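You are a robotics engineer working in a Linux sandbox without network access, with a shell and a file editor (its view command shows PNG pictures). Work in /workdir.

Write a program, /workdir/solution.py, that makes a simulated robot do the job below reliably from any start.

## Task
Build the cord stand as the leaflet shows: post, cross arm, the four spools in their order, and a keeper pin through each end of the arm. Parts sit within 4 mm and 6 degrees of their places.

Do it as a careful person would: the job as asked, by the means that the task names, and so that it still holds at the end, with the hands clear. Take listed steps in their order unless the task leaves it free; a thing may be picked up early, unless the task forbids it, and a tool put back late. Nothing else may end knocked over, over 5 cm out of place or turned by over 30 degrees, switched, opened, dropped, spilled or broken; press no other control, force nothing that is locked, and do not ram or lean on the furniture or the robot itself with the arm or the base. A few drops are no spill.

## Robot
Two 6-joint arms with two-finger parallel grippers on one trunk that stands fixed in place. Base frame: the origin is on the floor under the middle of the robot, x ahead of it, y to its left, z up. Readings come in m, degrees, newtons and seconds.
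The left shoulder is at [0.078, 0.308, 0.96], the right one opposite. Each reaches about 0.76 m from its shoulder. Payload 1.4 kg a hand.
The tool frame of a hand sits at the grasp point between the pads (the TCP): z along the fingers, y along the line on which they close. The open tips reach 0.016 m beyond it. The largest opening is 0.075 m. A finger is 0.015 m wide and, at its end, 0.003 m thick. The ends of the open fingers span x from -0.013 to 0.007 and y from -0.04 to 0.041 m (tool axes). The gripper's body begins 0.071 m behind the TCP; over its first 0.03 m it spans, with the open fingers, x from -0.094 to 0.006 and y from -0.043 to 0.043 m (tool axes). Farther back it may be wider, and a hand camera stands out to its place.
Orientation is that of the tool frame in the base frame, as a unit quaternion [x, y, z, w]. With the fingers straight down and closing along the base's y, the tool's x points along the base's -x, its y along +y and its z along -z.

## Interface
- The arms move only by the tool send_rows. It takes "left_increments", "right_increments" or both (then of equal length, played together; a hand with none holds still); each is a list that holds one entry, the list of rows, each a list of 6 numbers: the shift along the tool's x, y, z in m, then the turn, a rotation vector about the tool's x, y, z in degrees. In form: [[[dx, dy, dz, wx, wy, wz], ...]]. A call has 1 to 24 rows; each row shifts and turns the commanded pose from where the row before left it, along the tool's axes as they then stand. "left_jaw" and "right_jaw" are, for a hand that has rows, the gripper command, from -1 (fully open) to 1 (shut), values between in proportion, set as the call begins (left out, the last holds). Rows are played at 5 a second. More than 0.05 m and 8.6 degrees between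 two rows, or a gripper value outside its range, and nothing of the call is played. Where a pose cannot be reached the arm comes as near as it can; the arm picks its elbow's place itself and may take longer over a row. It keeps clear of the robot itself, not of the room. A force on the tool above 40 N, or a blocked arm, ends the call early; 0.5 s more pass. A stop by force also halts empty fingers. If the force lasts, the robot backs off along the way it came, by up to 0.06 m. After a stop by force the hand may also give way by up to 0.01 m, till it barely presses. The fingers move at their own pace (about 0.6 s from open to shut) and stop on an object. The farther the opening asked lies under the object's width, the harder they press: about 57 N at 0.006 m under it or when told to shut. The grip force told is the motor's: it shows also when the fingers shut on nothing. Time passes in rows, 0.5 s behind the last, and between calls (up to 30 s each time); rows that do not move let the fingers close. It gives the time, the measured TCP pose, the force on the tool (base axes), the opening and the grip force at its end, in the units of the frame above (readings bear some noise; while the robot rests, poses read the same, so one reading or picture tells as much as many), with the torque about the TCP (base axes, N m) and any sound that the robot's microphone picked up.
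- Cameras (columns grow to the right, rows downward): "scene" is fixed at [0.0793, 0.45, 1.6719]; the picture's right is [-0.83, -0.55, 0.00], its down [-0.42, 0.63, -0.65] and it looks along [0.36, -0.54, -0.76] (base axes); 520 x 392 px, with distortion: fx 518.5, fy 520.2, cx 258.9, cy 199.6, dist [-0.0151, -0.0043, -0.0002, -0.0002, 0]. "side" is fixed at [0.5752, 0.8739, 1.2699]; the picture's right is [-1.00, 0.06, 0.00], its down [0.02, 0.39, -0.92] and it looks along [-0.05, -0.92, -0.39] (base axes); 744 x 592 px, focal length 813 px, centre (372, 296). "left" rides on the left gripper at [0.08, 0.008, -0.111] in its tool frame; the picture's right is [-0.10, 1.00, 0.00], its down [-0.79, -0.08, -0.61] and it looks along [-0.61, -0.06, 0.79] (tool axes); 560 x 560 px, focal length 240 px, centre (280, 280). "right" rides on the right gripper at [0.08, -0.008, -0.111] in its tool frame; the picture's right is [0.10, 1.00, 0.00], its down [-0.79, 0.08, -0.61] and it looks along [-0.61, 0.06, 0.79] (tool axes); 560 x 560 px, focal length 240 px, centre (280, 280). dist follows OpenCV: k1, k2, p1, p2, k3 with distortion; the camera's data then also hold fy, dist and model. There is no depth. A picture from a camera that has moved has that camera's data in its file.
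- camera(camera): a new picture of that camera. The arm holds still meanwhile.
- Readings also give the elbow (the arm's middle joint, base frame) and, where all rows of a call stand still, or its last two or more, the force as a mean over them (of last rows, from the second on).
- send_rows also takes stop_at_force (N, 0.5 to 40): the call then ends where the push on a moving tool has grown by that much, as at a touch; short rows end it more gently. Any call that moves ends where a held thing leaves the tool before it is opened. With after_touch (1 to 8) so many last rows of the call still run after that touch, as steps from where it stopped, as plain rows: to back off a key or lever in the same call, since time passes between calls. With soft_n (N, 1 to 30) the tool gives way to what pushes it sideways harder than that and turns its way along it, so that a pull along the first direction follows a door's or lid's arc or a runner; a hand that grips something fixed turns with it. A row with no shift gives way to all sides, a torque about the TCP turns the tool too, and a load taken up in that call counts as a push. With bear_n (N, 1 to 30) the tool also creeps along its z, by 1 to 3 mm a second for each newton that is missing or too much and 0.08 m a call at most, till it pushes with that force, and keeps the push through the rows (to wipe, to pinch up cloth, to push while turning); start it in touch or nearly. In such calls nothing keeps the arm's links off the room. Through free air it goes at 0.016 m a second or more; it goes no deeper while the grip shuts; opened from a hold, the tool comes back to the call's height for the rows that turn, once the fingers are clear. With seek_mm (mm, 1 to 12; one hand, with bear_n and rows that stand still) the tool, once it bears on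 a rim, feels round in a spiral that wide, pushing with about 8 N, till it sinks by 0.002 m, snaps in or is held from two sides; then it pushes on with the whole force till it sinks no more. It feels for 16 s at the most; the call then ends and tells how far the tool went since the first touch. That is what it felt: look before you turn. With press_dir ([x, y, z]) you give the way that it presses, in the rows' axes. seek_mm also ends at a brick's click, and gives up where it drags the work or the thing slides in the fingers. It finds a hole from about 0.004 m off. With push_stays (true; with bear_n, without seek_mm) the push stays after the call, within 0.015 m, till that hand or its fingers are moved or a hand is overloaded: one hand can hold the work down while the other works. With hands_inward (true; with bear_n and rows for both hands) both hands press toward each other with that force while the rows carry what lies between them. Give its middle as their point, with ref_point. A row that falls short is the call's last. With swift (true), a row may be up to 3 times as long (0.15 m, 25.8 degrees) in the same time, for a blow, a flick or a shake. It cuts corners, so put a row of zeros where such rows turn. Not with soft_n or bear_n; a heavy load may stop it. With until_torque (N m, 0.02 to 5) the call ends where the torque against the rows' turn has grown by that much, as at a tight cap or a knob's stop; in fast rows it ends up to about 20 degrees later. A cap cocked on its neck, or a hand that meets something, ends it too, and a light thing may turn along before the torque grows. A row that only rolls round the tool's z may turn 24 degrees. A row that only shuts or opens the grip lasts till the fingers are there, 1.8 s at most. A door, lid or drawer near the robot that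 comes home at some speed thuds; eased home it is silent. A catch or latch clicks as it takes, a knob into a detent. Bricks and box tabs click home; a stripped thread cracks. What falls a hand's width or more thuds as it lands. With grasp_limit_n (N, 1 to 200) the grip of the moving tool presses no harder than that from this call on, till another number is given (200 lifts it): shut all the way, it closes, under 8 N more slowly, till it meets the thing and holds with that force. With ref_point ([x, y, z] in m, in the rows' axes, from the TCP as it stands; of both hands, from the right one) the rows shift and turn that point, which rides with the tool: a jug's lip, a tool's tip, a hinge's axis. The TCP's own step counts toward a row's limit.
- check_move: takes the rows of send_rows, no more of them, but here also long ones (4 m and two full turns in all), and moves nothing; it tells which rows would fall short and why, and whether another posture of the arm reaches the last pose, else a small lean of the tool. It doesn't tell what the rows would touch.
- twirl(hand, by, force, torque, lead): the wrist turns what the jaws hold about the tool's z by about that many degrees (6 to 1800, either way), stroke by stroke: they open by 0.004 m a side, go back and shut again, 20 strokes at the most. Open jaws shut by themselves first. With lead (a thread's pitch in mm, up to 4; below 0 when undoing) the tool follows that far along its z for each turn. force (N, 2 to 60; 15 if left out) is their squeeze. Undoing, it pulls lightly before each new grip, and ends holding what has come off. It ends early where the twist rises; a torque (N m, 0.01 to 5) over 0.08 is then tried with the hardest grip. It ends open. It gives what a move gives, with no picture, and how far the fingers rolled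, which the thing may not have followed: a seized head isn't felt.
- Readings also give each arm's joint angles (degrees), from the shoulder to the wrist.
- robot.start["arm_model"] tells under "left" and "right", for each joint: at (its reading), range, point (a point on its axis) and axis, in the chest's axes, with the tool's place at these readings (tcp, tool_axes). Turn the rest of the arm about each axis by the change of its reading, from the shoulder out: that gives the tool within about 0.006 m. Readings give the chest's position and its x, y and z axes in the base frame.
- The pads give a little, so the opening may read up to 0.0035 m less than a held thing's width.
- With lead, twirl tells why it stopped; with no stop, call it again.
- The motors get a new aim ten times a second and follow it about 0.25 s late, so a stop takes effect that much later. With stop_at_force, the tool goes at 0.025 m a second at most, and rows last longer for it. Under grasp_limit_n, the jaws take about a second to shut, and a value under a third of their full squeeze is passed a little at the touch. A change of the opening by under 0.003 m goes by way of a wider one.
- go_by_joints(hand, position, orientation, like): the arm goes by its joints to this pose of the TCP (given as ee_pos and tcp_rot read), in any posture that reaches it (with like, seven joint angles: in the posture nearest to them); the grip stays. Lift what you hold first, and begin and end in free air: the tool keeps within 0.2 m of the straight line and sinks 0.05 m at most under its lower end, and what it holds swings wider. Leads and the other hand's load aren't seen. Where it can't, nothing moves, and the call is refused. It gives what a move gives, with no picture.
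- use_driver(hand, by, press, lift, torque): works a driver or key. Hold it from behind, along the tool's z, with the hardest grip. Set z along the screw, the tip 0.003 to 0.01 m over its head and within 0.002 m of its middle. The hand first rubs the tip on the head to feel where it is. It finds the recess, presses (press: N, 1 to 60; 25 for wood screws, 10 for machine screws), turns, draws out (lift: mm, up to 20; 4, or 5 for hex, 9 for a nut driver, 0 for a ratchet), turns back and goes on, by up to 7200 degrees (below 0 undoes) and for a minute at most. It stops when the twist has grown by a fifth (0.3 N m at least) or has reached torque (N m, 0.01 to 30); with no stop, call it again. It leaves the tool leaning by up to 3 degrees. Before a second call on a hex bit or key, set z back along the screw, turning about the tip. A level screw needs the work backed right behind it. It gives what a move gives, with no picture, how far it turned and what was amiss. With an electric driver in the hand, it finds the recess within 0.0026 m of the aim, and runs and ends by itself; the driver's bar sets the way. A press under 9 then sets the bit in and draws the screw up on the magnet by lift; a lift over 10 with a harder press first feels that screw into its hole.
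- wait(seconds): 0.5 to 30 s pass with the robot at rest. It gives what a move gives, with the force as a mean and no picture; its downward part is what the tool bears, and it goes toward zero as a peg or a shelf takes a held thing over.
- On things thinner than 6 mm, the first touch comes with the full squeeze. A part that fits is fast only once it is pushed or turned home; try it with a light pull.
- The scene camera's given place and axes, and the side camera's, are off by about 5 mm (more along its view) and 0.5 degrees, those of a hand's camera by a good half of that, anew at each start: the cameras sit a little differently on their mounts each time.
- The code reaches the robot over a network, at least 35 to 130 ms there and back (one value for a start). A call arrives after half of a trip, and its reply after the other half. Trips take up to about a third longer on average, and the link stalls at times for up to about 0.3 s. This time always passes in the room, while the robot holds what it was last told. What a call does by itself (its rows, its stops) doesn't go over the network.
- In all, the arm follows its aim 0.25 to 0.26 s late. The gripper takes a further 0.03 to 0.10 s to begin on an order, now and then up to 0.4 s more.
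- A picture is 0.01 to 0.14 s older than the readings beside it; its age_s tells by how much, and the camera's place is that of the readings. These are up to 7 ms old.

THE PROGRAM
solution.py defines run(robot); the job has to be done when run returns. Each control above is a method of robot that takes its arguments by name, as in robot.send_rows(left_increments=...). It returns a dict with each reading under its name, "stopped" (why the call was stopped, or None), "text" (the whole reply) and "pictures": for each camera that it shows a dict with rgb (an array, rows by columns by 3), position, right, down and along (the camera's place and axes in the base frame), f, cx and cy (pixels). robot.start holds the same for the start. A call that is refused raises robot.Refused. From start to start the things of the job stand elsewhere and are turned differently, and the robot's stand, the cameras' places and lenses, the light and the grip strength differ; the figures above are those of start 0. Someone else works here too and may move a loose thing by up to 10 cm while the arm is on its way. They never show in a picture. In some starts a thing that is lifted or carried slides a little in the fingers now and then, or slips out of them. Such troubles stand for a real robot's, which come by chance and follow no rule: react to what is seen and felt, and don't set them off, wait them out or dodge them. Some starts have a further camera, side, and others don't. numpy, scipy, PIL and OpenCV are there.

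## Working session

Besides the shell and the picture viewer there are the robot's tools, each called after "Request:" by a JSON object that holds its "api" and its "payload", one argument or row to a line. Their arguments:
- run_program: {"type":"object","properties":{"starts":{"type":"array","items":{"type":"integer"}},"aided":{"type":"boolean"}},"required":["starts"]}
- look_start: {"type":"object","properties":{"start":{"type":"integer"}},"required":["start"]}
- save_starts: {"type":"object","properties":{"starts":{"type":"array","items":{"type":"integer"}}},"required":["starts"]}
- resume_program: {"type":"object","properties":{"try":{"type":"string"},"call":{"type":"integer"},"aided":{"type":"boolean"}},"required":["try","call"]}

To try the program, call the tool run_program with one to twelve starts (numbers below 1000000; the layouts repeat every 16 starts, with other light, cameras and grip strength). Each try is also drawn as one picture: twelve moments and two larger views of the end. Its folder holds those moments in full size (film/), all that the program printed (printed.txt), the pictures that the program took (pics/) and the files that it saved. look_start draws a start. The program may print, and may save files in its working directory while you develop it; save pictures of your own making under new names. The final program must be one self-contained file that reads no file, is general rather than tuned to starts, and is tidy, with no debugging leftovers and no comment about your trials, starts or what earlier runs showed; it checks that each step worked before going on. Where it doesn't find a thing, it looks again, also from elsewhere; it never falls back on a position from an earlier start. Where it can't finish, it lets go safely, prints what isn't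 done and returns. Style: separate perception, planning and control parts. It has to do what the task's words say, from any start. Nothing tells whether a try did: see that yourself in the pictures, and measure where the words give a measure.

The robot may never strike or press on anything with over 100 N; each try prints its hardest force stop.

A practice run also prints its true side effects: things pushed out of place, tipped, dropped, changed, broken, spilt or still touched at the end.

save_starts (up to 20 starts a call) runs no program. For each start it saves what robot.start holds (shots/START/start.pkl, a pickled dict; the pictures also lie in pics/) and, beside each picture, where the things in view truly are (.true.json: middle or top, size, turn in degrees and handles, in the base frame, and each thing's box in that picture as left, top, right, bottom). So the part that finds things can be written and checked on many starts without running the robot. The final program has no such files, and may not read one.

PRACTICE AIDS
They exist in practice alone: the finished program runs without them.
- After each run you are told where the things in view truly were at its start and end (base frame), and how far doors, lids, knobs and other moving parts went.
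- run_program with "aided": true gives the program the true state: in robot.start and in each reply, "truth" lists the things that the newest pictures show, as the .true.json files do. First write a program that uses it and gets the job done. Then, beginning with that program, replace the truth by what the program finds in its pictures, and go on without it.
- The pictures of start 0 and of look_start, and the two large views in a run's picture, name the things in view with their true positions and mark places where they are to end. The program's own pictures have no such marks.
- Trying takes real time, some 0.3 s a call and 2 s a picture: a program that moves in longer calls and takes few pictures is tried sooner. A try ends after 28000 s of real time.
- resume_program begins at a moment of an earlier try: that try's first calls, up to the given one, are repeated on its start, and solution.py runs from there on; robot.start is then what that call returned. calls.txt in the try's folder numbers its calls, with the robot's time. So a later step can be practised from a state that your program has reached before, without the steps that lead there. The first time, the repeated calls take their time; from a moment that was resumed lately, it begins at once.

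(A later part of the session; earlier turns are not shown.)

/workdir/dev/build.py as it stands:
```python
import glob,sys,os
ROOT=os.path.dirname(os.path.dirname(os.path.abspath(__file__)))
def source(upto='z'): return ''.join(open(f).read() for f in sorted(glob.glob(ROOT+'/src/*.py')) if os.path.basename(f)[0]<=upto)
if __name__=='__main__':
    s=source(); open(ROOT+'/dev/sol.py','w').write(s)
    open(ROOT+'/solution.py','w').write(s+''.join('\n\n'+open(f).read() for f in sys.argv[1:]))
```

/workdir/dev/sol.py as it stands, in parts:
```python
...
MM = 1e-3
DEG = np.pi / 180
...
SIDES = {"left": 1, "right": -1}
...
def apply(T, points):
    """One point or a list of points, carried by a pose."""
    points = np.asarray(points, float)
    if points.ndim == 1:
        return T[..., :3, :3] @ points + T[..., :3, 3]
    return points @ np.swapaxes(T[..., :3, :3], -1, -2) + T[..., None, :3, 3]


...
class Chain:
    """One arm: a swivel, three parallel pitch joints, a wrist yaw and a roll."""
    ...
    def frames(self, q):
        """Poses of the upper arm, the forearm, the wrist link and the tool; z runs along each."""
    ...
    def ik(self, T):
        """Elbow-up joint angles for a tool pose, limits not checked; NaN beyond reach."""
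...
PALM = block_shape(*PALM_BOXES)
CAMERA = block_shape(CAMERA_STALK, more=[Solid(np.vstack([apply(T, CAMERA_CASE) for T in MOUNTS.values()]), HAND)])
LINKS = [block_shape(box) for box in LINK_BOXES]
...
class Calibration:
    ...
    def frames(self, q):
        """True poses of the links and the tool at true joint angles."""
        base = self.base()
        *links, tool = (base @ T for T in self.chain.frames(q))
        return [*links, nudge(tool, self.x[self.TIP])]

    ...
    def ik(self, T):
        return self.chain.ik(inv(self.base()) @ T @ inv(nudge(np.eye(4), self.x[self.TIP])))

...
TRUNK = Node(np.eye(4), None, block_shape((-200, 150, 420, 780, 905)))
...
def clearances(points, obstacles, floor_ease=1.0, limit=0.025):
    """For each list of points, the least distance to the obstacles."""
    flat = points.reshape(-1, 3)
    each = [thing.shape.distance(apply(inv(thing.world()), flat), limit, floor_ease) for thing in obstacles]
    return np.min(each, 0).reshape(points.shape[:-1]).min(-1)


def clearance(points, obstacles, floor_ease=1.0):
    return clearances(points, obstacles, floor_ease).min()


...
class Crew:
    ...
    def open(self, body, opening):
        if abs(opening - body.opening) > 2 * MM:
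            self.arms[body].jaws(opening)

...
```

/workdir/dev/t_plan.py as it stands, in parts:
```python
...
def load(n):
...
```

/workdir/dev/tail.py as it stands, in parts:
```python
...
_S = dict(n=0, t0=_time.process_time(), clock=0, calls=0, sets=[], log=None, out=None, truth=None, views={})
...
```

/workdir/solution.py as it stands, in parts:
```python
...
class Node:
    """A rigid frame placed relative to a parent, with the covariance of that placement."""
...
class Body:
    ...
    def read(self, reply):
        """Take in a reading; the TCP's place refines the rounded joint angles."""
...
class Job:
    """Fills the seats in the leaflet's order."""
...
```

```bash
cd /workdir; for s in 48 52 58 62; do echo == $s; grep -E "TROUBLE|RESULT|fetch|deliver|text|REFUSED|forestall|FOOT|ANCHOR|END|watcher" runs/012_start$s/notes.txt | cut -c1-220; done
```

```text
== 48
[ 18   33s p08] forestall green spool right 10.88
[ 44  112s p12] fetch post right True 0.2 width 22.0 0.0 0.0
[ 57  141s p14] deliver post ('right', True, np.float64(0.0))
[ 60  152s p14] watcher True True
[ 80  172s p24] RESULT post [ 0.2  0.2 -0.  -0.1 -0.2  0. ]
[ 80  172s p24] fetch cross arm right True 1.06 width 34.0 0.0 0.15
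[ 94  205s p26] deliver cross arm ('right', True, np.float64(0.2))
[ 97  222s p26] watcher True True
[124  249s p40] RESULT cross arm [ 0.1 -0.4  1.  -0.1 -0.2 -0.1]
[124  249s p40] fetch red spool right True 0.12 width 44.0 0.0 0.0
[136  278s p42] deliver red spool ('right', True, np.float64(0.0))
[140  298s p42] watcher True True
[162  325s p52] RESULT red spool [-2.  -0.1  0.3 -0.6 -0.4  0. ]
[162  325s p52] fetch black spool left True 2.76 width 44.0 0.3 0.0
[177  363s p54] deliver black spool ('left', True, np.float64(0.0))
[180  376s p54] watcher True True
[201  401s p64] RESULT black spool [ 1.4 -0.1  0.4  0.6  0.2  0. ]
[201  401s p64] fetch blue spool left True 1.02 width 44.0 0.0 0.86
[217  438s p66] deliver blue spool ('left', True, np.float64(0.4))
[220  451s p66] watcher True True
[253  489s p80] RESULT blue spool [-1.8  0.1  0.8  0.3  0.3  0. ]
[253  489s p80] fetch green spool right True 0.02 width 44.0 0.0 0.0
[266  526s p82] deliver green spool ('right', True, np.float64(0.0))
[267  528s p82] text stopped in row 11 (right hand): the held thing left the tool; the commanded pose is now the measured one 
[267  528s p82] TROUBLE the right arm was blocked
[271  530s p84] TROUBLE the green spool can't be reached
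[273  530s p86] TROUBLE the green spool can't be reached
[275  530s p88] TROUBLE the green spool can't be reached
[277  530s p90] TROUBLE the green spool can't be reached
[279  530s p92] TROUBLE the green spool can't be reached
[281  530s p94] TROUBLE the green spool can't be reached
[283  530s p96] TROUBLE the green spool can't be reached
[285  530s p98] TROUBLE the green spool can't be reached
[287  530s p100] TROUBLE the green spool can't be reached
[289  546s p100] END cpu 102.1
== 52
[ 18   33s p08] forestall keeper pin right 4.78
[ 40  101s p12] fetch post right True 0.1 width 22.0 0.0 0.0
[ 50  122s p14] deliver post ('right', True, np.float64(0.0))
[ 53  133s p14] watcher True True
[ 73  153s p24] RESULT post [-0.1 -0.2 -0.2  0.  -0.1  0.6]
[ 73  153s p24] fetch cross arm right True 1.39 width 34.0 0.53 0.53
[ 86  182s p26] deliver cross arm ('right', True, np.float64(0.1))
[ 89  199s p26] watcher True True
[109  219s p36] RESULT cross arm [-0.3 -0.1  0.8 -0.1 -0.4  0.4]
[109  219s p36] fetch red spool left True 0.08 width 44.0 0.0 0.0
[123  252s p38] deliver red spool ('left', True, np.float64(0.0))
[124  257s p38] watcher False False
[140  283s p43] RESULT red spool [-1.2  0.  -0.1 -0.1  0.1 -0. ]
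[140  283s p43] fetch black spool left True 0.08 width 44.0 0.0 0.0
[148  301s p45] deliver black spool ('left', True, np.float64(0.0))
[151  312s p45] watcher True True
[172  338s p55] RESULT black spool [1.2 0.2 0.6 0.  0.1 0. ]
[172  338s p55] fetch blue spool left True 1.89 width 44.0 1.78 0.11
[174  346s p55] TROUBLE no free path for the left arm
[174  346s p55] fetch blue spool left True 1.89 width 44.0 1.78 0.11
[174  346s p55] TROUBLE no free path for the left arm
[174  346s p55] fetch blue spool left True 1.89 width 44.0 1.78 0.11
[174  346s p55] TROUBLE no free path for the left arm
[174  346s p55] fetch blue spool left True 1.89 width 44.0 1.78 0.11
[174  346s p55] TROUBLE no free path for the left arm
[174  346s p55] fetch blue spool left True 1.89 width 44.0 1.78 0.11
[174  346s p55] TROUBLE no free path for the left arm
[174  346s p55] fetch blue spool left True 1.89 width 44.0 1.78 0.11
[174  346s p55] TROUBLE no free path for the left arm
[174  346s p55] fetch blue spool left True 1.89 width 44.0 1.78 0.11
[174  346s p55] TROUBLE no free path for the left arm
[174  346s p55] fetch blue spool left True 1.89 width 44.0 1.78 0.11
[174  346s p55] TROUBLE no free path for the left arm
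[174  346s p55] fetch blue spool left True 1.89 width 44.0 1.78 0.11
[174  346s p55] TROUBLE no free path for the left arm
[174  346s p55] fetch blue spool left True 1.89 width 44.0 1.78 0.11
[174  346s p55] TROUBLE no free path for the left arm
[176  373s p55] END cpu 90.92
== 58
[ 18   32s p08] forestall keeper pin right 12.27
[ 35   95s p12] fetch post left True 0.27 width 22.0 0.0 0.0
[ 36   99s p12] text None the right forearm leant on something, up to 4 N
[ 47  120s p14] deliver post ('left', True, np.float64(0.0))
[ 50  130s p14] watcher True True
[ 80  160s p30] RESULT post [-0.1 -0.5 -0.2  0.1  0.2  0.1]
[ 80  160s p30] fetch cross arm right True 1.5 width 12.0 0.0 0.0
[ 92  186s p32] deliver cross arm ('right', True, np.float64(0.0))
[ 94  195s p32] watcher True True
[114  217s p42] RESULT cross arm [-0.1  1.3  0.6 -0.8  0.1 -0.2]
[114  217s p42] fetch red spool left True 1.13 width 44.0 0.73 0.14
[129  252s p44] deliver red spool ('left', True, np.float64(0.2))
[131  262s p44] watcher False False
[165  310s p55] RESULT red spool [-1.2  0.4  0.7  0.5 -0.1  0. ]
[165  310s p55] fetch black spool left True 0.0 width 44.0 0.0 0.0
[175  329s p57] deliver black spool ('left', True, np.float64(0.0))
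[176  334s p57] watcher False False
[192  360s p62] RESULT black spool [ 1.1  1.   0.4 -0.3 -0.1 -0. ]
[192  360s p62] fetch blue spool left False 4.43 width 44.0 0.0 0.0
[200  380s p64] deliver blue spool ('left', np.False_, np.float64(3.4))
[207  394s p66] fetch blue spool right True 0.68 width 44.0 0.0 0.01
[223  428s p68] deliver blue spool ('right', True, np.float64(1.1))
[227  444s p68] watcher True True
[248  470s p78] RESULT blue spool [-1.3 -0.  -0.3  0.7 -0.1  0. ]
[248  470s p78] fetch green spool left True 0.0 width 44.0 0.0 0.0
[264  505s p80] deliver green spool ('left', True, np.float64(0.0))
[267  518s p80] watcher True True
[289  544s p90] RESULT green spool [ 1.4  0.4 -0.2  0.7 -0.1 -0. ]
[289  544s p90] fetch keeper pin right True 0.32 width 12.8 0.0 0.0
[289  544s p90] TROUBLE no free path for the left arm
[289  544s p90] fetch keeper pin right True 0.32 width 12.8 0.0 0.0
[289  544s p90] TROUBLE no free path for the left arm
[289  544s p90] fetch keeper pin right True 0.32 width 12.8 0.0 0.0
[289  544s p90] TROUBLE no free path for the left arm
[289  544s p90] fetch keeper pin right True 0.32 width 12.8 0.0 0.0
[289  544s p90] TROUBLE no free path for the left arm
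[289  544s p90] fetch keeper pin right True 0.32 width 12.8 0.0 0.0
[289  544s p90] TROUBLE no free path for the left arm
[289  544s p90] fetch keeper pin right True 0.32 width 12.8 0.0 0.0
[289  544s p90] TROUBLE no free path for the left arm
[289  544s p90] fetch keeper pin right True 0.32 width 12.8 0.0 0.0
[289  544s p90] TROUBLE no free path for the left arm
[289  544s p90] fetch keeper pin right True 0.32 width 12.8 0.0 0.0
[289  544s p90] TROUBLE no free path for the left arm
[289  544s p90] fetch keeper pin right True 0.32 width 12.8 0.0 0.0
[289  544s p90] TROUBLE no free path for the left arm
[289  544s p90] fetch keeper pin right True 0.32 width 12.8 0.0 0.0
[289  544s p90] TROUBLE no free path for the left arm
[293  589s p90] END cpu 155.97
== 62
[ 18   33s p08] forestall keeper pin right 11.99
[ 19   67s p08] text None right hand out of reach, approached as far as the arm can: row 16 (row 16: the arm would meet the robot's body; short by 0.022 m and 0.0 degrees)
[ 19   67s p08] TROUBLE the right arm was stopped: out of reach
[ 19   67s p08] forestall keeper pin right 11.99
[ 21   75s p08] text None right hand out of reach, approached as far as the arm can: row 1 (row 1: the arm would meet the robot's body; short by 0.026 m and 1.0 degrees)
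[ 21   75s p08] TROUBLE the right arm was stopped: out of reach
[ 21   75s p08] forestall keeper pin right 11.99
[ 23   84s p08] text None right hand out of reach, approached as far as the arm can: row 1 (row 1: the arm would meet the robot's body; short by 0.026 m and 1.0 degrees)
[ 23   84s p08] TROUBLE the right arm was stopped: out of reach
[ 23   84s p08] forestall keeper pin right 11.99
[ 25   92s p08] text None right hand out of reach, approached as far as the arm can: row 1 (row 1: the arm would meet the robot's body; short by 0.028 m and 1.0 degrees)
[ 25   92s p08] TROUBLE the right arm was stopped: out of reach
[ 25   92s p08] forestall keeper pin right 11.99
[ 27  100s p08] text None right hand out of reach, approached as far as the arm can: row 1 (row 1: the arm would meet the robot's body; short by 0.03 m and 1.0 degrees)
[ 27  100s p08] TROUBLE the right arm was stopped: out of reach
[ 27  100s p08] forestall keeper pin right 11.99
[ 29  108s p08] text None right hand out of reach, approached as far as the arm can: row 1 (row 1: the arm would meet the robot's body; short by 0.029 m and 1.0 degrees)
[ 29  108s p08] TROUBLE the right arm was stopped: out of reach
[ 29  108s p08] forestall keeper pin right 11.99
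[ 31  116s p08] text None right hand out of reach, approached as far as the arm can: row 1 (row 1: the arm would meet the robot's body; short by 0.029 m and 2.0 degrees)
[ 31  116s p08] TROUBLE the right arm was stopped: out of reach
[ 31  116s p08] forestall keeper pin right 11.99
[ 33  124s p08] text None right hand out of reach, approached as far as the arm can: row 1 (row 1: the arm would meet the robot's body; short by 0.03 m and 2.0 degrees)
[ 33  124s p08] TROUBLE the right arm was stopped: out of reach
[ 33  124s p08] forestall keeper pin right 11.99
[ 35  132s p08] text None right hand out of reach, approached as far as the arm can: row 1 (row 1: the arm would meet the robot's body; short by 0.031 m and 2.0 degrees)
[ 35  132s p08] TROUBLE the right arm was stopped: out of reach
[ 35  132s p08] forestall keeper pin right 11.99
[ 37  140s p08] text None right hand out of reach, approached as far as the arm can: row 1 (row 1: the arm would meet the robot's body; short by 0.032 m and 2.0 degrees)
[ 37  140s p08] TROUBLE the right arm was stopped: out of reach
[ 40  147s p08] END cpu 95.02
```

View /workdir/runs/012_start48/film.png

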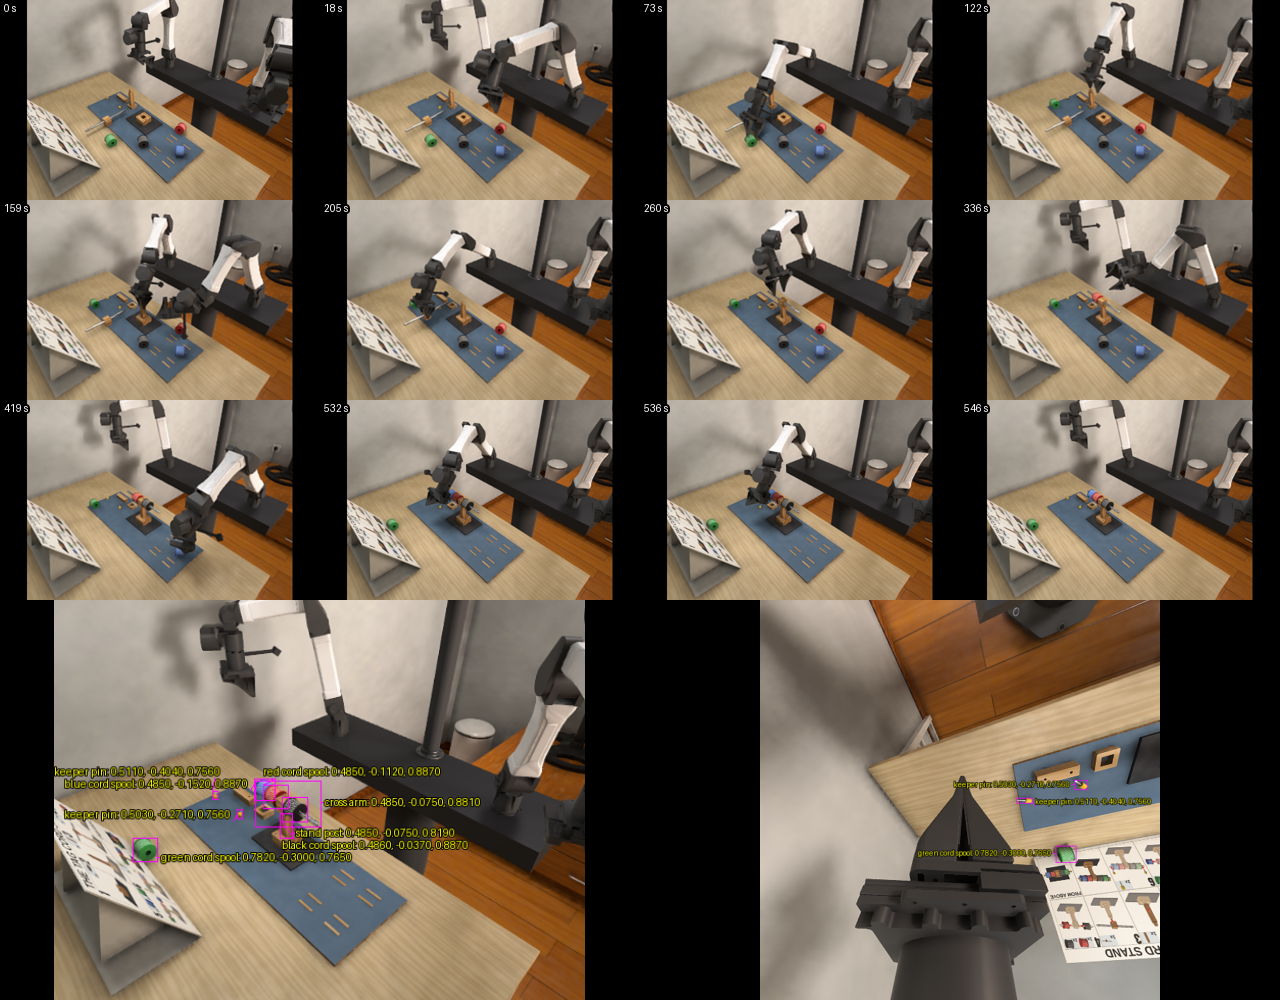

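```bash
cd /workdir; cat dev/calls.py; cat > dev/slips.py <<'EOF'
import sys,pickle,glob,numpy as np
np.set_printoptions(precision=3,suppress=True,linewidth=200)
def entries(run):
    f=open(f'/workdir/runs/{run}/log.pkl','rb')
    while True:
        try: yield pickle.load(f)
        except EOFError: return
if __name__=='__main__':
  for d in sorted(glob.glob('/workdir/runs/*/log.pkl')):
    run=d.split('/')[-2]
    if len(sys.argv)>1 and not any(a in run for a in sys.argv[1:]): continue
    prev=None;n=0; shut={}
    try:
      for e in entries(run):
        if e[0] in('overlay','snap','command'): continue
        n+=1; r=e[2]
        for h in('left','right'):
            if e[1].get(h+'_jaw')==1.0: shut[h]=(r['clock'],np.array(r[h+'_ee_pos']))
        if 'left the tool' in str(r.get('stopped'))+r.get('text',''):
            h='left' if 'left_increments' in e[1] else 'right'
            rows=np.array(e[1][h+'_increments'][0])
            print(run,n,h,r['stopped'],'rows',len(rows),'from',prev[h+'_ee_pos'],'to',r[h+'_ee_pos'],'clock',prev['clock'],r['clock'],'gripped',shut.get(h),'w',prev[h+'_grip_width'],r[h+'_grip_width'])
        if 'clock' in r and 'left_ee_pos' in r: prev=r
    except Exception as x: print(run,'err',x)
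EOF
python dev/slips.py
```

```text
import sys; sys.path.insert(0,'/workdir/dev')
from sol import *
import ov
np.set_printoptions(precision=1,suppress=True,linewidth=220)
run,a,b=sys.argv[1],int(sys.argv[2]),int(sys.argv[3])
k=0; cmd=None
for n,kw,rep in ov.stream(run):
    if n=='start': ch={s:Chain(rep,s) for s in SIDES}; continue
    if n=='command': cmd=(kw,rep); continue
    if n in('snap','overlay'): continue
    k+=1
    if a<=k<=b and n!='camera':
        s=cmd[0] if n=='send_rows' else kw['hand']
        q=np.array(rep[s+'_joint angles'])[REAL_JOINTS]
        print(k,n,s,'q',q,'F',np.array(rep[s+'_wrist_force']))
        if n=='send_rows':
            poses=cmd[1][1]; print('     cmd-q',ch[s].ik(poses[-2])/DEG-q, 'last',ch[s].ik(poses[-1])/DEG-q,'learned',cmd[1][2].ravel()/DEG)
        print('     ',[l for l in rep['text'].splitlines() if not l.startswith(('left_','right_','clock','chest'))])
print(ch['left'].limits/DEG)
003_start1 err 'tuple' object has no attribute 'get'
004_start1 err 'tuple' object has no attribute 'get'
005_start1 err 'tuple' object has no attribute 'get'
011_start50 123 left stopped in row 9 (left hand): the held thing left the tool; the commanded pose is now the measured one rows 24 from [0.308, 0.1872, 0.8122] to [0.3657, 0.1515, 0.9088] clock 259.3 262.0 gripped (256.8, array([0.307, 0.187, 0.767])) w 0.0462 0.0
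011_start50 750 left stopped in row 6 (left hand): the held thing left the tool; the commanded pose is now the measured one rows 6 from [0.427, 0.2229, 0.8972] to [0.4397, 0.2235, 0.8837] clock 1234.6 1237.2 gripped (1226.6, array([0.427, 0.223, 0.897])) w 0.0464 0.0
012_start48 268 right stopped in row 11 (right hand): the held thing left the tool; the commanded pose is now the measured one rows 24 from [0.6164, -0.3748, 0.8242] to [0.6297, -0.1676, 0.8953] clock 525.6 528.4 gripped (523.0, array([ 0.615, -0.375,  0.773])) w 0.0441 0.0
```

```bash
cd /workdir; cat >> dev/tail.py <<'EOF'
class _Pick(_pickle.Pickler):
    def persistent_id(s, o):
        if isinstance(o, type) and globals().get(o.__name__) is o and o.__module__ == Node.__module__: return ('name', o.__name__)
        if isinstance(o, _Rec): return ('robot', '')
        if isinstance(o, View): return ('none', '')
        if isinstance(o, ConvexHull): return ('hull', o.points.tolist())
        return None
class _Unpick(_pickle.Unpickler):
    def persistent_load(s, p):
        return globals()[p[1]] if p[0] == 'name' else s.robot if p[0] == 'robot' else ConvexHull(np.array(p[1])) if p[0] == 'hull' else None
def load_job(path, robot=None):
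    u = _Unpick(open(path, 'rb')); u.robot = robot; return u.load()
def dump_job(tag):
    import gzip
    with open(f"job_{_S['calls']}_{tag}.pkl", 'wb') as f: _Pick(f).dump(_S['job'])
_init = Job.__init__
def _init2(s, robot): _init(s, robot); _S['job'] = s
Job.__init__ = _init2
_note = note
def note(*w):
    _note(*w)
    if w[0] == 'TROUBLE' and _S.get('troubles', 0) < 4 and _S.get('lasttrouble') != str(w[1]):
        _S['troubles'] = _S.get('troubles', 0) + 1; _S['lasttrouble'] = str(w[1]); dump_job('t')
EOF
cat > dev/play.py <<'EOF'
"""Play a logged try back through the (unchanged) program; dumps go to v/play_RUN."""
import sys,os,pickle,cv2,numpy as np
sys.path.insert(0,'/workdir/dev')
from slips import entries
class End(BaseException): pass
class Play:
    class Refused(Exception): pass
    def __init__(s,run):
        s.it=(e for e in entries(run) if e[0] not in('overlay','snap','command')); s.start=s.dec(next(s.it)[2])
    def dec(s,r): r['pictures']={k:dict(v,rgb=cv2.imdecode(v['rgb'],1)) for k,v in r['pictures'].items()}; return r
    def __getattr__(s,name):
        def f(**kw):
            e=next(s.it,None)
            if e is None or e[0]!=name or set(e[1])!=set(kw): print('diverged',name,e and e[0]); raise End
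            return s.dec(e[2])
        return f
if __name__=='__main__':
    run=sys.argv[1]; os.makedirs(f'/workdir/v/play_{run}',exist_ok=True); os.chdir(f'/workdir/v/play_{run}')
    g={'__name__':'solution'}; exec(compile(open(sys.argv[2] if len(sys.argv)>2 else '/workdir/solution.py').read(),'solution.py','exec'),g)
    try: g['run'](Play(run))
    except End: pass
    os.remove('log.pkl')
EOF
python dev/build.py dev/tail.py; cp solution.py v/sol012.py
(python dev/play.py 012_start48 /workdir/v/sol012.py; python dev/play.py 012_start62 /workdir/v/sol012.py) > v/pl1.txt 2>&1 &
(python dev/play.py 012_start52 /workdir/v/sol012.py; python dev/play.py 012_start58 /workdir/v/sol012.py) > v/pl2.txt 2>&1; wait; cat v/pl1.txt v/pl2.txt; ls -la v/play_*; df -h /workdir | tail -1
```

```text
Giving up: the green spool can't be reached.
Not in place: green spool, right keeper pin, left keeper pin.
Giving up: the right arm was stopped: out of reach.
Not in place: post, cross arm, red spool, black spool, blue spool, green spool, right keeper pin, left keeper pin.
Giving up: no free path for the left arm.
Not in place: blue spool, green spool, right keeper pin, left keeper pin.
Giving up: no free path for the left arm.
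Not in place: right keeper pin, left keeper pin.
v/play_012_start48:
total 24320
drwxr-xr-x 2 agent agent     4096 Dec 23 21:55 .
drwxr-xr-x 6 agent agent     4096 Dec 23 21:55 ..
-rw-r--r-- 1 agent agent 12439375 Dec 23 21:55 job_267_t.pkl
-rw-r--r-- 1 agent agent 12439528 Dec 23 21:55 job_271_t.pkl
-rw-r--r-- 1 agent agent    12316 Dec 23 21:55 notes.txt

v/play_012_start52:
total 12168
drwxr-xr-x 2 agent agent     4096 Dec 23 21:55 .
drwxr-xr-x 6 agent agent     4096 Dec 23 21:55 ..
-rw-r--r-- 1 agent agent 12439487 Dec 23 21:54 job_174_t.pkl
-rw-r--r-- 1 agent agent     8457 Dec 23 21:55 notes.txt

v/play_012_start58:
total 12180
drwxr-xr-x 2 agent agent     4096 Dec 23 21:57 .
drwxr-xr-x 6 agent agent     4096 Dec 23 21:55 ..
-rw-r--r-- 1 agent agent 12440063 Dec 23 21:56 job_289_t.pkl
-rw-r--r-- 1 agent agent    16496 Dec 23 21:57 notes.txt

v/play_012_start62:
total 12164
drwxr-xr-x 2 agent agent     4096 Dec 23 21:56 .
drwxr-xr-x 6 agent agent     4096 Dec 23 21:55 ..
-rw-r--r-- 1 agent agent 12439738 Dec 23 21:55 job_19_t.pkl
-rw-r--r-- 1 agent agent     3606 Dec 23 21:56 notes.txt
/dev/vda        252G  3.2G   78G   4% /
```

```bash
cd /workdir; python dev/calls.py 012_start62 17 23; python dev/calls.py 012_start58 34 38; cat dev/wire.py | head -40
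```

```text
17 send_rows right q [ -5.4   1.1 113.5  44.3  65.7  43. ] F [-0.3 -0.4  0.8]
     cmd-q [-0.3 -1.   0.9 -1.1  0.6  0.9] last [ 0.1 -0.   0.2 -0.4 -0.2  0.3] learned [ 0.1  0.   0.3 -0.1  0.  -0.  -0.1  0.  -0.1  0.   0.   0. ]
      ["right joints allow a turn about the tool's z of: [70.0, -170.0]"]
19 send_rows right q [ 57.7  11.2 128.4  17.9 133.7  46.5] F [ 0.5 -0.1  1.3]
     cmd-q [  0.1   7.    7.5 -14.9   0.7   0.1] last [ -0.3   6.    6.9 -14.1   0.   -0.6] learned [ 0.1  0.   0.3 -0.1  0.  -0.  -0.1  0.  -0.   0.   0.   0.1]
      ["right hand out of reach, approached as far as the arm can: row 16 (row 16: the arm would meet the robot's body; short by 0.022 m and 0.0 degrees)", "right joints allow a turn about the tool's z of: [0.0, -170.0]"]
20 go_by_joints right q [ 57.7  11.2 128.5  17.1 133.7  46.4] F [-0.4  0.4 -0.4]
      []
21 send_rows right q [ 57.6  11.2 128.6  16.9 133.7  46.4] F [0.2 1.  2. ]
     cmd-q [ -0.7   7.    7.3 -13.9  -0.8  -0.9] last [ -0.3   5.9   6.6 -13.1  -0.1  -0.3] learned [ 0.1  0.   0.3 -0.1  0.  -0.  -0.1  0.  -0.   0.   0.   0.1]
      ["right hand out of reach, approached as far as the arm can: row 1 (row 1: the arm would meet the robot's body; short by 0.026 m and 1.0 degrees)", "right joints allow a turn about the tool's z of: [0.0, -170.0]"]
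22 go_by_joints right q [ 57.6  11.2 128.7  16.8 133.7  46.4] F [-0.3  0.   0.7]
      []
23 send_rows right q [ 57.5  11.2 128.9  15.9 133.7  46.4] F [-0.5  1.1  0.7]
     cmd-q [ -0.6   7.    7.  -12.9  -0.8  -0.9] last [ -0.2   5.9   6.3 -12.1  -0.1  -0.3] learned [ 0.1  0.   0.3 -0.1  0.  -0.  -0.1  0.  -0.   0.   0.   0.1]
      ["right hand out of reach, approached as far as the arm can: row 1 (row 1: the arm would meet the robot's body; short by 0.026 m and 1.0 degrees)", "right joints allow a turn about the tool's z of: [0.0, -170.0]"]
[[-148.  173.]
 [ -88.  118.]
 [   2.  175.]
 [ -88.   88.]
 [   2.  178.]
 [-118.  118.]]
34 send_rows right q [10.3 47.2 73.2 63.6 96.1 98.4] F [ 0.3  0.1 -0.4]
     cmd-q [ 0.4 -1.1 -1.8  1.1  0.   0.5] last [ 0.   0.5 -0.7  0.3  0.  -0.1] learned [ 0.1  0.1 -0.1 -0.4 -0.   0.1 -0.1  0.   0.4  0.   0.1 -0. ]
      ["right joints allow a turn about the tool's z of: [10.0, -220.0]"]
36 send_rows right q [-39.9  17.4  81.3  83.9  86.5 -16.6] F [ 0.2 -0.2  0.6]
     cmd-q [-0.3 -1.8  1.6  0.6 -0.9 -0.5] last [ 0.1 -0.7  0.5 -0.2 -0.2  0.1] learned [ 0.1  0.1 -0.1 -0.4 -0.   0.1 -0.1  0.   0.4  0.   0.1 -0. ]
      ["right joints allow a turn about the tool's z of: [140.0, -100.0]", 'the right forearm leant on something, up to 4 N']
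37 send_rows left q [ 50.5  48.   64.1  48.1 112.8  43.4] F [ 0.3 -0.6  1.4]
     cmd-q [ 0.   1.3 -0.  -1.5  0.8  0.5] last [-0.4 -0.2 -0.8 -0.6  0.1 -0.1] learned [ 0.   0.3  0.  -0.   0.  -0.  -0.   0.  -0.3  0.3  0.   0. ]
      ["left joints allow a turn about the tool's z of: [170.0, -70.0]"]
38 send_rows left q [ 50.2  48.   64.2  46.9 112.8  43.3] F [-0.3  0.2 -0.1]
     cmd-q [ 0.3  1.3 -0.1 -0.3  0.8  0.6] last [-0.1 -0.2 -0.9  0.6  0.1 -0. ] learned [ 0.   0.3  0.  -0.   0.  -0.  -0.   0.  -0.3  0.3  0.   0. ]
      ["left joints allow a turn about the tool's z of: [160.0, -70.0]"]
[[-148.  173.]
 [ -88.  118.]
 [   2.  175.]
 [ -88.   88.]
 [   2.  178.]
 [-118.  118.]]
from snap import *
def wire(view,im,node,M,col,shape=None):
    for s in (shape or node.shape).solids:
        P=s.hull.points; p,d=view.project(apply(node.world(),P))
        if d.min()<.03: continue
        h=cv2.convexHull(np.float32(p*M[0]+M[1]))[:,0]; cv2.polylines(im,[np.int32(h*16)],True,col,1,cv2.LINE_AA,4)
if __name__=='__main__':
  ims=[]; seen=[]
  for run in sys.argv[1:]:
    L=Log(run)
    for d in L.snaps:
        for k,(n,eye,t0,robot) in enumerate(d['views']):
            if L.pics[n]['name'] not in SIDES: continue
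            T=[T for T,j in robot if j==6][0]; rel=inv(T)@eye; loc=apply(inv(eye),apply(T,(.085,0,-.118)))
            if loc[2]>.05 and norm(loc)<.36 and np.abs(loc[:2]/loc[2]).max()<1.05 and loc[1]/loc[2]<.2 and all(norm(rel[:3,3]-r)>.07 for r in seen):
                seen.append(rel[:3,3]); W,V,p=L.load(d); v=V[k]; c=v.project(apply(T,(.06,0,-.118)))[0]; r=240*.075/loc[2]; s=200/r
                im=cv2.warpAffine(np.uint8(255*(v.rgb/255)**.6)[...,::-1].copy(),np.array([[s,0,200-c[0]*s],[0,s,200-c[1]*s]]),(400,400),flags=cv2.INTER_CUBIC)
                for node in v.robot[:7]:
                    if node.shape is CAMERA: wire(v,im,node,(s,200-c*s),(0,255,0))
                cv2.putText(im,f'{run[-2:]} {n} {L.pics[n]["name"]} {np.round(unit(rel[:3,3]-(.085,0,-.118)),1)}',(4,16),0,.5,(0,255,255),1); ims.append(im)
  mont(ims[:16],4,'/workdir/v/ov.png'); print(len(ims))
```

```bash
cd /workdir; cat > dev/path.py <<'EOF'
import sys; sys.path.insert(0,'/workdir/dev')
from sol import *
from slips import entries
np.set_printoptions(precision=1,suppress=True,linewidth=220)
run,a=sys.argv[1],int(sys.argv[2]); k=0
for n,kw,rep in entries(run):
    if n=='start': ch={s:Chain(rep,s) for s in SIDES}; continue
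    if n=='command': cmd=(kw,rep); continue
    if n in('snap','overlay'): continue
    k+=1
    if k==a:
        s=cmd[0]; o='left' if s=='right' else 'right'; print('other',rep[o+'_ee_pos'],rep[o+'_joint angles'],rep[o+'_elbow'])
        for T in cmd[1][1]:
            q=ch[s].ik(T); up,fo,wr,to=ch[s].frames(q)
            print(q/DEG,'tcp',T[:3,3]/MM,'elbow',fo[:3,3]/MM,'wrist',wr[:3,3]/MM,'trunk',np.array([clearance(apply(F,S.probes)[None],[TRUNK]) if 0 else clearances(apply(F,S.probes)[None],[TRUNK],1,.2)[0] for F,S in((fo,LINKS[1]),(wr,LINKS[2]),(to,PALM),(to,CAMERA))])/MM)
        break
EOF
python dev/path.py 012_start58 36; python dev/path.py 012_start62 19; grep -l "leant" runs/*/notes.txt; grep -h "leant" runs/*/notes.txt
```

```text
other [0.2765, 0.4884, 0.9957] [-38.3, 12.0, 0.0, 87.7, 79.7, 90.6, -15.6] [0.1191, 0.3459, 1.2179]
[ 6.3 43.3 74.9 65.6 94.6 89.8] tcp [ 483.3 -222.3  846.2] elbow [ 260.  -277.8 1151.9] wrist [ 502.8 -250.9 1089. ] trunk [200. 200. 200. 200.]
[ 2.8 41.3 75.5 67.  93.9 81.8] tcp [ 475.9 -247.1  859.8] elbow [ 253.9 -290.3 1158.3] wrist [ 499.4 -278.1 1101.7] trunk [200. 200. 200. 200.]
[-0.6 39.2 76.1 68.4 93.2 73.9] tcp [ 466.8 -271.3  873. ] elbow [ 246.9 -301.9 1164.4] wrist [ 494.  -304.5 1114.2] trunk [200. 200. 200. 200.]
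[-4.  37.2 76.7 69.8 92.5 66. ] tcp [ 456.2 -295.1  886. ] elbow [ 239.  -312.5 1170.3] wrist [ 486.7 -330.  1126.4] trunk [200. 200. 200. 200.]
[-7.5 35.1 77.2 71.2 91.9 58.1] tcp [ 444.1 -318.2  898.7] elbow [ 230.4 -322.3 1175.9] wrist [ 477.6 -354.7 1138.3] trunk [200. 200. 200. 200.]
[-10.9  33.   77.8  72.6  91.2  50.2] tcp [ 430.6 -340.6  911.1] elbow [ 221.  -331.  1181.2] wrist [ 466.7 -378.4 1149.9] trunk [200. 200. 200. 200.]
[-14.4  31.   78.4  74.   90.5  42.3] tcp [ 415.8 -362.2  923.2] elbow [ 211.  -338.6 1186.2] wrist [ 454.1 -401.  1161.4] trunk [200. 200. 200. 200.]
[-17.9  28.9  79.   75.4  89.9  34.2] tcp [ 399.7 -383.1  934.9] elbow [ 200.5 -345.2 1191. ] wrist [ 439.9 -422.4 1172.7] trunk [200. 200. 200. 200.]
[-21.4  26.8  79.7  76.8  89.2  26.1] tcp [ 382.4 -403.   946.4] elbow [ 189.4 -350.6 1195.5] wrist [ 424.  -442.6 1183.8] trunk [200. 200. 200. 200.]
[-25.   24.7  80.3  78.3  88.5  17.9] tcp [ 364.  -421.9  957.5] elbow [ 178.  -354.9 1199.8] wrist [ 406.5 -461.4 1194.7] trunk [200. 200. 200. 200.]
[-28.6  22.5  80.9  79.8  87.8   9.5] tcp [ 344.4 -439.7  968.4] elbow [ 166.2 -357.9 1203.8] wrist [ 387.5 -478.8 1205.5] trunk [200. 200. 200. 200.]
[-32.4  20.3  81.6  81.3  87.1   0.9] tcp [ 323.8 -456.4  978.9] elbow [ 154.1 -359.6 1207.6] wrist [ 366.9 -494.6 1216.2] trunk [200. 200. 200. 200.]
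[-36.2  18.   82.2  82.9  86.4  -7.9] tcp [ 302.1 -471.7  989.1] elbow [ 141.8 -359.9 1211. ] wrist [ 344.8 -508.6 1226.8] trunk [200. 200. 200. 200.]
[-40.2  15.6  82.9  84.5  85.6 -17.1] tcp [ 279.5 -485.6  999.1] elbow [ 129.5 -358.6 1214.2] wrist [ 321.2 -520.8 1237.4] trunk [200. 200. 200. 200.]
[-40.2  15.6  82.9  84.5  85.6 -17.1] tcp [ 279.5 -485.6  999.1] elbow [ 129.5 -358.6 1214.2] wrist [ 321.2 -520.8 1237.4] trunk [200. 200. 200. 200.]
[-40.2  15.6  82.9  84.5  85.6 -17.1] tcp [ 279.5 -485.6  999.1] elbow [ 129.5 -358.6 1214.2] wrist [ 321.2 -520.8 1237.4] trunk [200. 200. 200. 200.]
[-40.2  15.6  82.9  84.5  85.6 -17.1] tcp [ 279.5 -485.6  999.1] elbow [ 129.5 -358.6 1214.2] wrist [ 321.2 -520.8 1237.4] trunk [200. 200. 200. 200.]
[-39.8  16.7  81.8  83.7  86.3 -16.5] tcp [ 285.8 -490.5  997. ] elbow [ 133.5 -361.2 1212.8] wrist [ 326.4 -522.1 1236. ] trunk [200. 200. 200. 200.]
other [0.263, 0.4967, 0.9958] [-42.3, 10.5, 0.0, 89.3, 78.9, 89.6, -13.1] [0.1099, 0.3461, 1.2201]
[  0.3  -0.1 114.4  43.1  71.9  43.9] tcp [ 383.4 -217.5  960. ] elbow [  79.6 -299.9 1224. ] wrist [ 327.6 -298.5 1177.6] trunk [200.  200.  192.8 178. ]
[  5.6  -0.2 114.6  42.8  77.6  44.2] tcp [ 379.  -203.   953.3] elbow [  78.9 -298.2 1224. ] wrist [ 325.6 -274.2 1177.3] trunk [200.  200.  189.  167.3]
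[ 10.8  -0.3 114.8  42.5  83.3  44.4] tcp [ 374.2 -189.1  947.9] elbow [  78.1 -296.5 1224. ] wrist [ 321.5 -250.1 1176.9] trunk [200.  200.  185.  156.1]
[ 16.1  -0.5 115.1  42.2  89.   44.7] tcp [ 369.1 -175.8  944. ] elbow [  77.1 -295.1 1224. ] wrist [ 315.2 -226.5 1176.6] trunk [200.  200.  180.5 144.5]
[ 21.4  -0.6 115.3  41.9  94.8  44.9] tcp [ 363.6 -162.9  941.6] elbow [  76.  -293.7 1224. ] wrist [ 306.7 -203.6 1176.2] trunk [200.  200.  175.8 132.7]
[ 26.6  -0.7 115.5  41.6 100.5  45.1] tcp [ 357.8 -150.2  940.7] elbow [  74.8 -292.6 1224. ] wrist [ 296.1 -181.5 1175.9] trunk [200.  200.  170.8 120.9]
[ 31.9  -0.9 115.7  41.3 106.3  45.4] tcp [ 351.7 -137.8  941.4] elbow [  73.6 -291.5 1224. ] wrist [ 283.6 -160.6 1175.5] trunk [200.  197.1 165.6 109.4]
[ 37.3  -1.  115.9  41.  112.1  45.6] tcp [ 345.  -125.3  943.6] elbow [  72.2 -290.7 1224. ] wrist [ 269.2 -140.9 1175.1] trunk [200.  186.9 160.2  98.4]
[ 42.6  -1.1 116.1  40.7 118.   45.9] tcp [ 337.7 -112.8  947.3] elbow [  70.9 -290.  1224. ] wrist [ 253.1 -122.6 1174.8] trunk [200.  177.1 154.6  87.9]
[ 47.9  -1.3 116.3  40.5 123.8  46.1] tcp [ 329.5 -100.2  952.5] elbow [  69.5 -289.5 1224. ] wrist [ 235.3 -106.  1174.4] trunk [200.  168.4 149.1  77.6]
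[ 53.2  -1.4 116.6  40.2 129.6  46.4] tcp [320.4 -87.5 959.2] elbow [  68.1 -289.1 1224. ] wrist [ 216.1  -91.  1174. ] trunk [200.  161.5 142.4  69.1]
[ 57.7   0.9 117.3  38.8 134.4  46.6] tcp [312.5 -75.9 951.1] elbow [  72.9 -279.6 1224. ] wrist [ 203.5  -73.2 1161. ] trunk [200.  145.4 122.2  50.3]
[ 57.7   4.1 120.8  32.1 134.4  46.6] tcp [315.6 -71.  922.3] elbow [  80.9 -267.  1223.4] wrist [ 206.6  -68.3 1132.2] trunk [171.3 117.6 104.3  23. ]
[ 57.7   7.5 124.4  25.2 134.4  46.6] tcp [316.8 -68.7 893. ] elbow [  89.  -254.1 1221.8] wrist [ 207.8  -66.  1102.9] trunk [141.   89.5  90.3   8.1]
[ 57.7  10.9 128.1  18.1 134.4  46.6] tcp [316.3 -69.5 863.7] elbow [  97.4 -240.8 1219.3] wrist [ 207.4  -66.7 1073.6] trunk [111.2  61.9  81.5   7.6]
[ 57.8  14.5 131.9  10.7 134.4  46.6] tcp [313.7 -73.1 834.7] elbow [ 105.9 -227.2 1215.7] wrist [ 204.8  -70.4 1044.7] trunk [82.2 35.8 65.6  5. ]
[ 57.8  18.2 135.9   3.  134.4  46.6] tcp [309.3 -80.  806.7] elbow [ 114.6 -213.4 1210.9] wrist [ 200.4  -77.3 1016.6] trunk [54.9 18.7 40.1  0.6]
[ 57.8  18.2 135.9   3.  134.4  46.6] tcp [309.3 -80.  806.7] elbow [ 114.6 -213.4 1210.9] wrist [ 200.4  -77.3 1016.6] trunk [54.9 18.7 40.1  0.6]
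[ 57.8  18.2 135.9   3.  134.4  46.6] tcp [309.3 -80.  806.7] elbow [ 114.6 -213.4 1210.9] wrist [ 200.4  -77.3 1016.6] trunk [54.9 18.7 40.1  0.6]
[ 57.8  18.2 135.9   3.  134.4  46.6] tcp [309.3 -80.  806.7] elbow [ 114.6 -213.4 1210.9] wrist [ 200.4  -77.3 1016.6] trunk [54.9 18.7 40.1  0.6]
[ 57.4  17.2 135.3   3.8 133.7  45.9] tcp [311.8 -77.  812.7] elbow [ 112.8 -217.5 1212.3] wrist [ 202.5  -77.3 1022.7] trunk [61.  22.5 47.6  3.1]
runs/012_start58/notes.txt
[ 36   99s p12] text None the right forearm leant on something, up to 4 N
```

View /workdir/runs/012_start58/film.png

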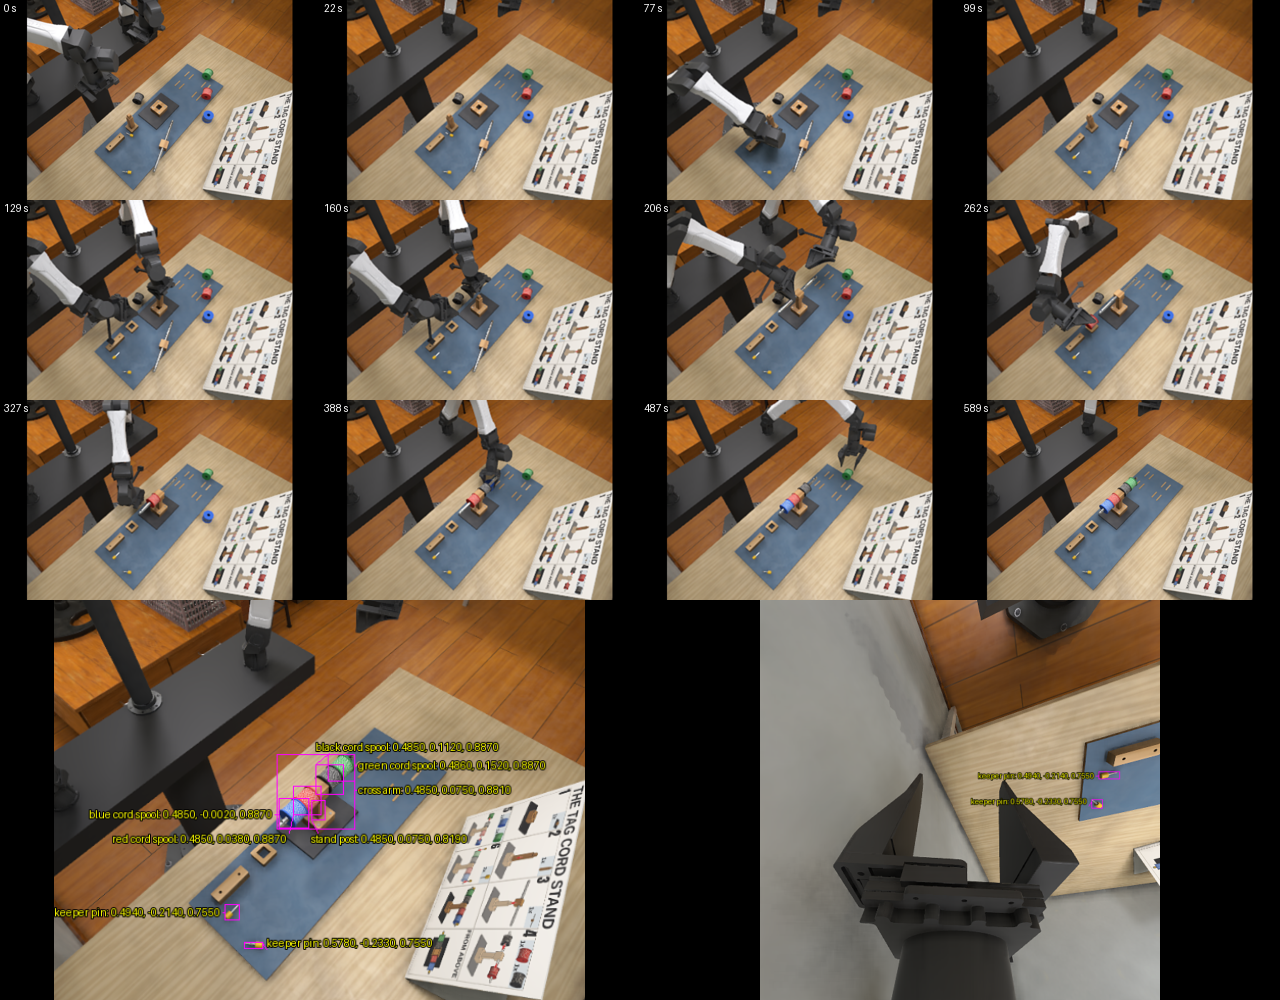

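```bash
cd /workdir; ls shots | head -40 | tr '\n' ' '; python - <<'EOF'
import pickle,numpy as np,glob,cv2,sys
sys.path.insert(0,'dev')
ims=[]
for n in range(16):
    for m in (n,n+16):
        try: s=pickle.load(open(f'shots/{m}/start.pkl','rb'))
        except FileNotFoundError: continue
        print(m,s['left_ee_pos'],s['right_ee_pos'],np.round(s['pictures']['scene']['position'],2),'side' in s['pictures'] and np.round(s['pictures']['side']['position'],2))
    ims.append(cv2.resize(s['pictures']['scene']['rgb'][...,::-1],(390,294)))
cv2.imwrite('v/ov.png',np.vstack([np.hstack(ims[k:k+4]) for k in range(0,16,4)]))
EOF
```

```text
0 1 10 11 12 13 14 15 16 17 18 19 2 20 21 22 23 24 25 26 27 28 29 3 30 31 4 5 6 7 8 9 0 [0.2916, 0.4166, 0.9652] [0.227, -0.5043, 0.9681] [0.08 0.45 1.67] [0.58 0.87 1.27]
16 [0.289, 0.4152, 0.9883] [0.2861, -0.1716, 1.0] [0.48 0.68 1.54] [0.33 0.05 1.83]
1 [0.2704, 0.0405, 0.9713] [0.3364, -0.2053, 0.9697] [0.44 0.46 1.61] [0.43 1.12 1.21]
17 [0.2697, 0.045, 0.971] [0.3048, -0.2505, 1.0111] [0.31 0.71 1.85] [0.42 0.75 1.22]
2 [0.3325, 0.2149, 0.9685] [0.2677, -0.0387, 0.9699] [ 0.79 -0.4   1.62] [-0.02  0.71  1.21]
18 [0.3081, 0.2491, 0.9683] [0.2707, -0.0284, 0.9696] [0.92 0.63 1.89] [0.05 0.79 1.11]
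3 [0.2892, 0.1657, 1.0131] [0.3009, -0.1397, 0.9696] [0.87 0.44 1.5 ] [-0.02  0.79  1.23]
19 [0.3067, 0.1262, 0.9695] [0.2665, -0.455, 0.9945] [0.93 0.11 1.64] [0.07 0.84 1.18]
4 [0.3499, 0.2688, 0.9697] [0.2895, -0.4166, 0.9658] [ 0.93 -0.14  1.63] [-0.15  1.06  1.2 ]
20 [0.3391, 0.2001, 0.969] [0.2923, -0.4165, 0.9652] [0.82 0.4  1.58] [-1.2   1.99  1.91]
5 [0.2692, 0.0498, 0.9705] [0.3125, -0.2406, 0.9696] [ 0.85 -0.39  1.59] [0.38 0.76 1.14]
21 [0.2729, 0.0234, 0.9926] [0.3223, -0.2276, 0.9697] [0.36 0.54 1.53] [-0.14  0.96  1.25]
6 [0.3186, 0.1082, 0.9699] [0.3327, -0.2115, 0.9695] [0.88 0.5  1.37] [-0.12  1.4   1.39]
22 [0.3021, 0.1411, 0.996] [0.2517, -0.4737, 1.011] [-0.13  1.23  1.73] [0.89 0.54 1.29]
7 [0.2497, 0.4757, 1.0162] [0.2754, -0.4495, 0.9671] [ 0.24 -0.52  1.69] [0.41 1.29 1.29]
23 [0.2865, 0.17, 1.0039] [0.2728, -0.4473, 0.9678] [0.49 0.67 1.66] [0.48 1.31 1.24]
8 [0.2883, 0.1707, 0.9979] [0.2996, -0.1441, 0.9689] [ 0.9  -0.25  1.56] [0.25 1.25 1.17]
24 [0.2968, 0.1529, 0.9693] [0.2695, -0.4532, 1.0057] [0.81 0.39 1.66] [0.09 1.17 1.29]
9 [0.3018, 0.2562, 1.0184] [0.2714, -0.0237, 0.9702] [ 0.76 -0.32  1.67] [-0.03  0.84  1.18]
25 [0.3476, 0.2535, 0.9689] [0.2692, -0.0454, 0.9695] [0.05 0.71 1.49] [-0.2   1.17  1.14]
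10 [0.3266, 0.2223, 0.9689] [0.2834, -0.4302, 0.9906] [0.9  0.37 1.67] [-0.26  1.44  1.36]
26 [0.3224, 0.2267, 0.9977] [0.285, -0.4317, 0.9666] [0.55 0.65 1.59] [-0.27  1.4   1.47]
11 [0.2534, 0.0972, 1.0267] [0.295, -0.1548, 0.9968] [0.45 1.03 1.53] [-0.02  1.42  1.46]
27 [0.2537, 0.102, 1.0119] [0.3636, -0.2115, 0.9692] [0.52 0.64 1.5 ] [0.11 1.06 1.35]
12 [0.3308, 0.2633, 0.9683] [0.2682, -0.0559, 0.97] [ 0.91 -0.36  1.95] [0.1  0.96 1.08]
28 [0.2715, 0.1983, 1.0262] [0.2981, -0.3994, 0.9667] [0.92 0.26 1.58] [0.18 0.86 1.18]
13 [0.2904, 0.1633, 1.0046] [0.3072, -0.1262, 0.9702] [0.55 0.72 1.5 ] [-0.05  0.75  1.14]
29 [0.2994, 0.142, 0.9706] [0.2649, -0.0616, 0.9695] [0.82 0.46 1.63] [0.22 0.89 1.08]
14 [0.3103, 0.2457, 1.0103] [0.2699, -0.0315, 0.9694] [ 0.6  -0.33  1.69] [-0.09  0.95  1.14]
30 [0.286, 0.1728, 1.0089] [0.2655, -0.0594, 0.9694] [-0.08  1.07  1.72] [-0.05  0.98  1.12]
15 [0.2723, 0.0255, 0.9714] [0.3053, -0.2486, 0.9693] [0.81 0.55 1.51] [0.2  1.17 1.25]
31 [0.2696, 0.0472, 0.9708] [0.2921, -0.2645, 0.9992] [0.75 0.61 1.47] [0.31 1.2  1.17]
```

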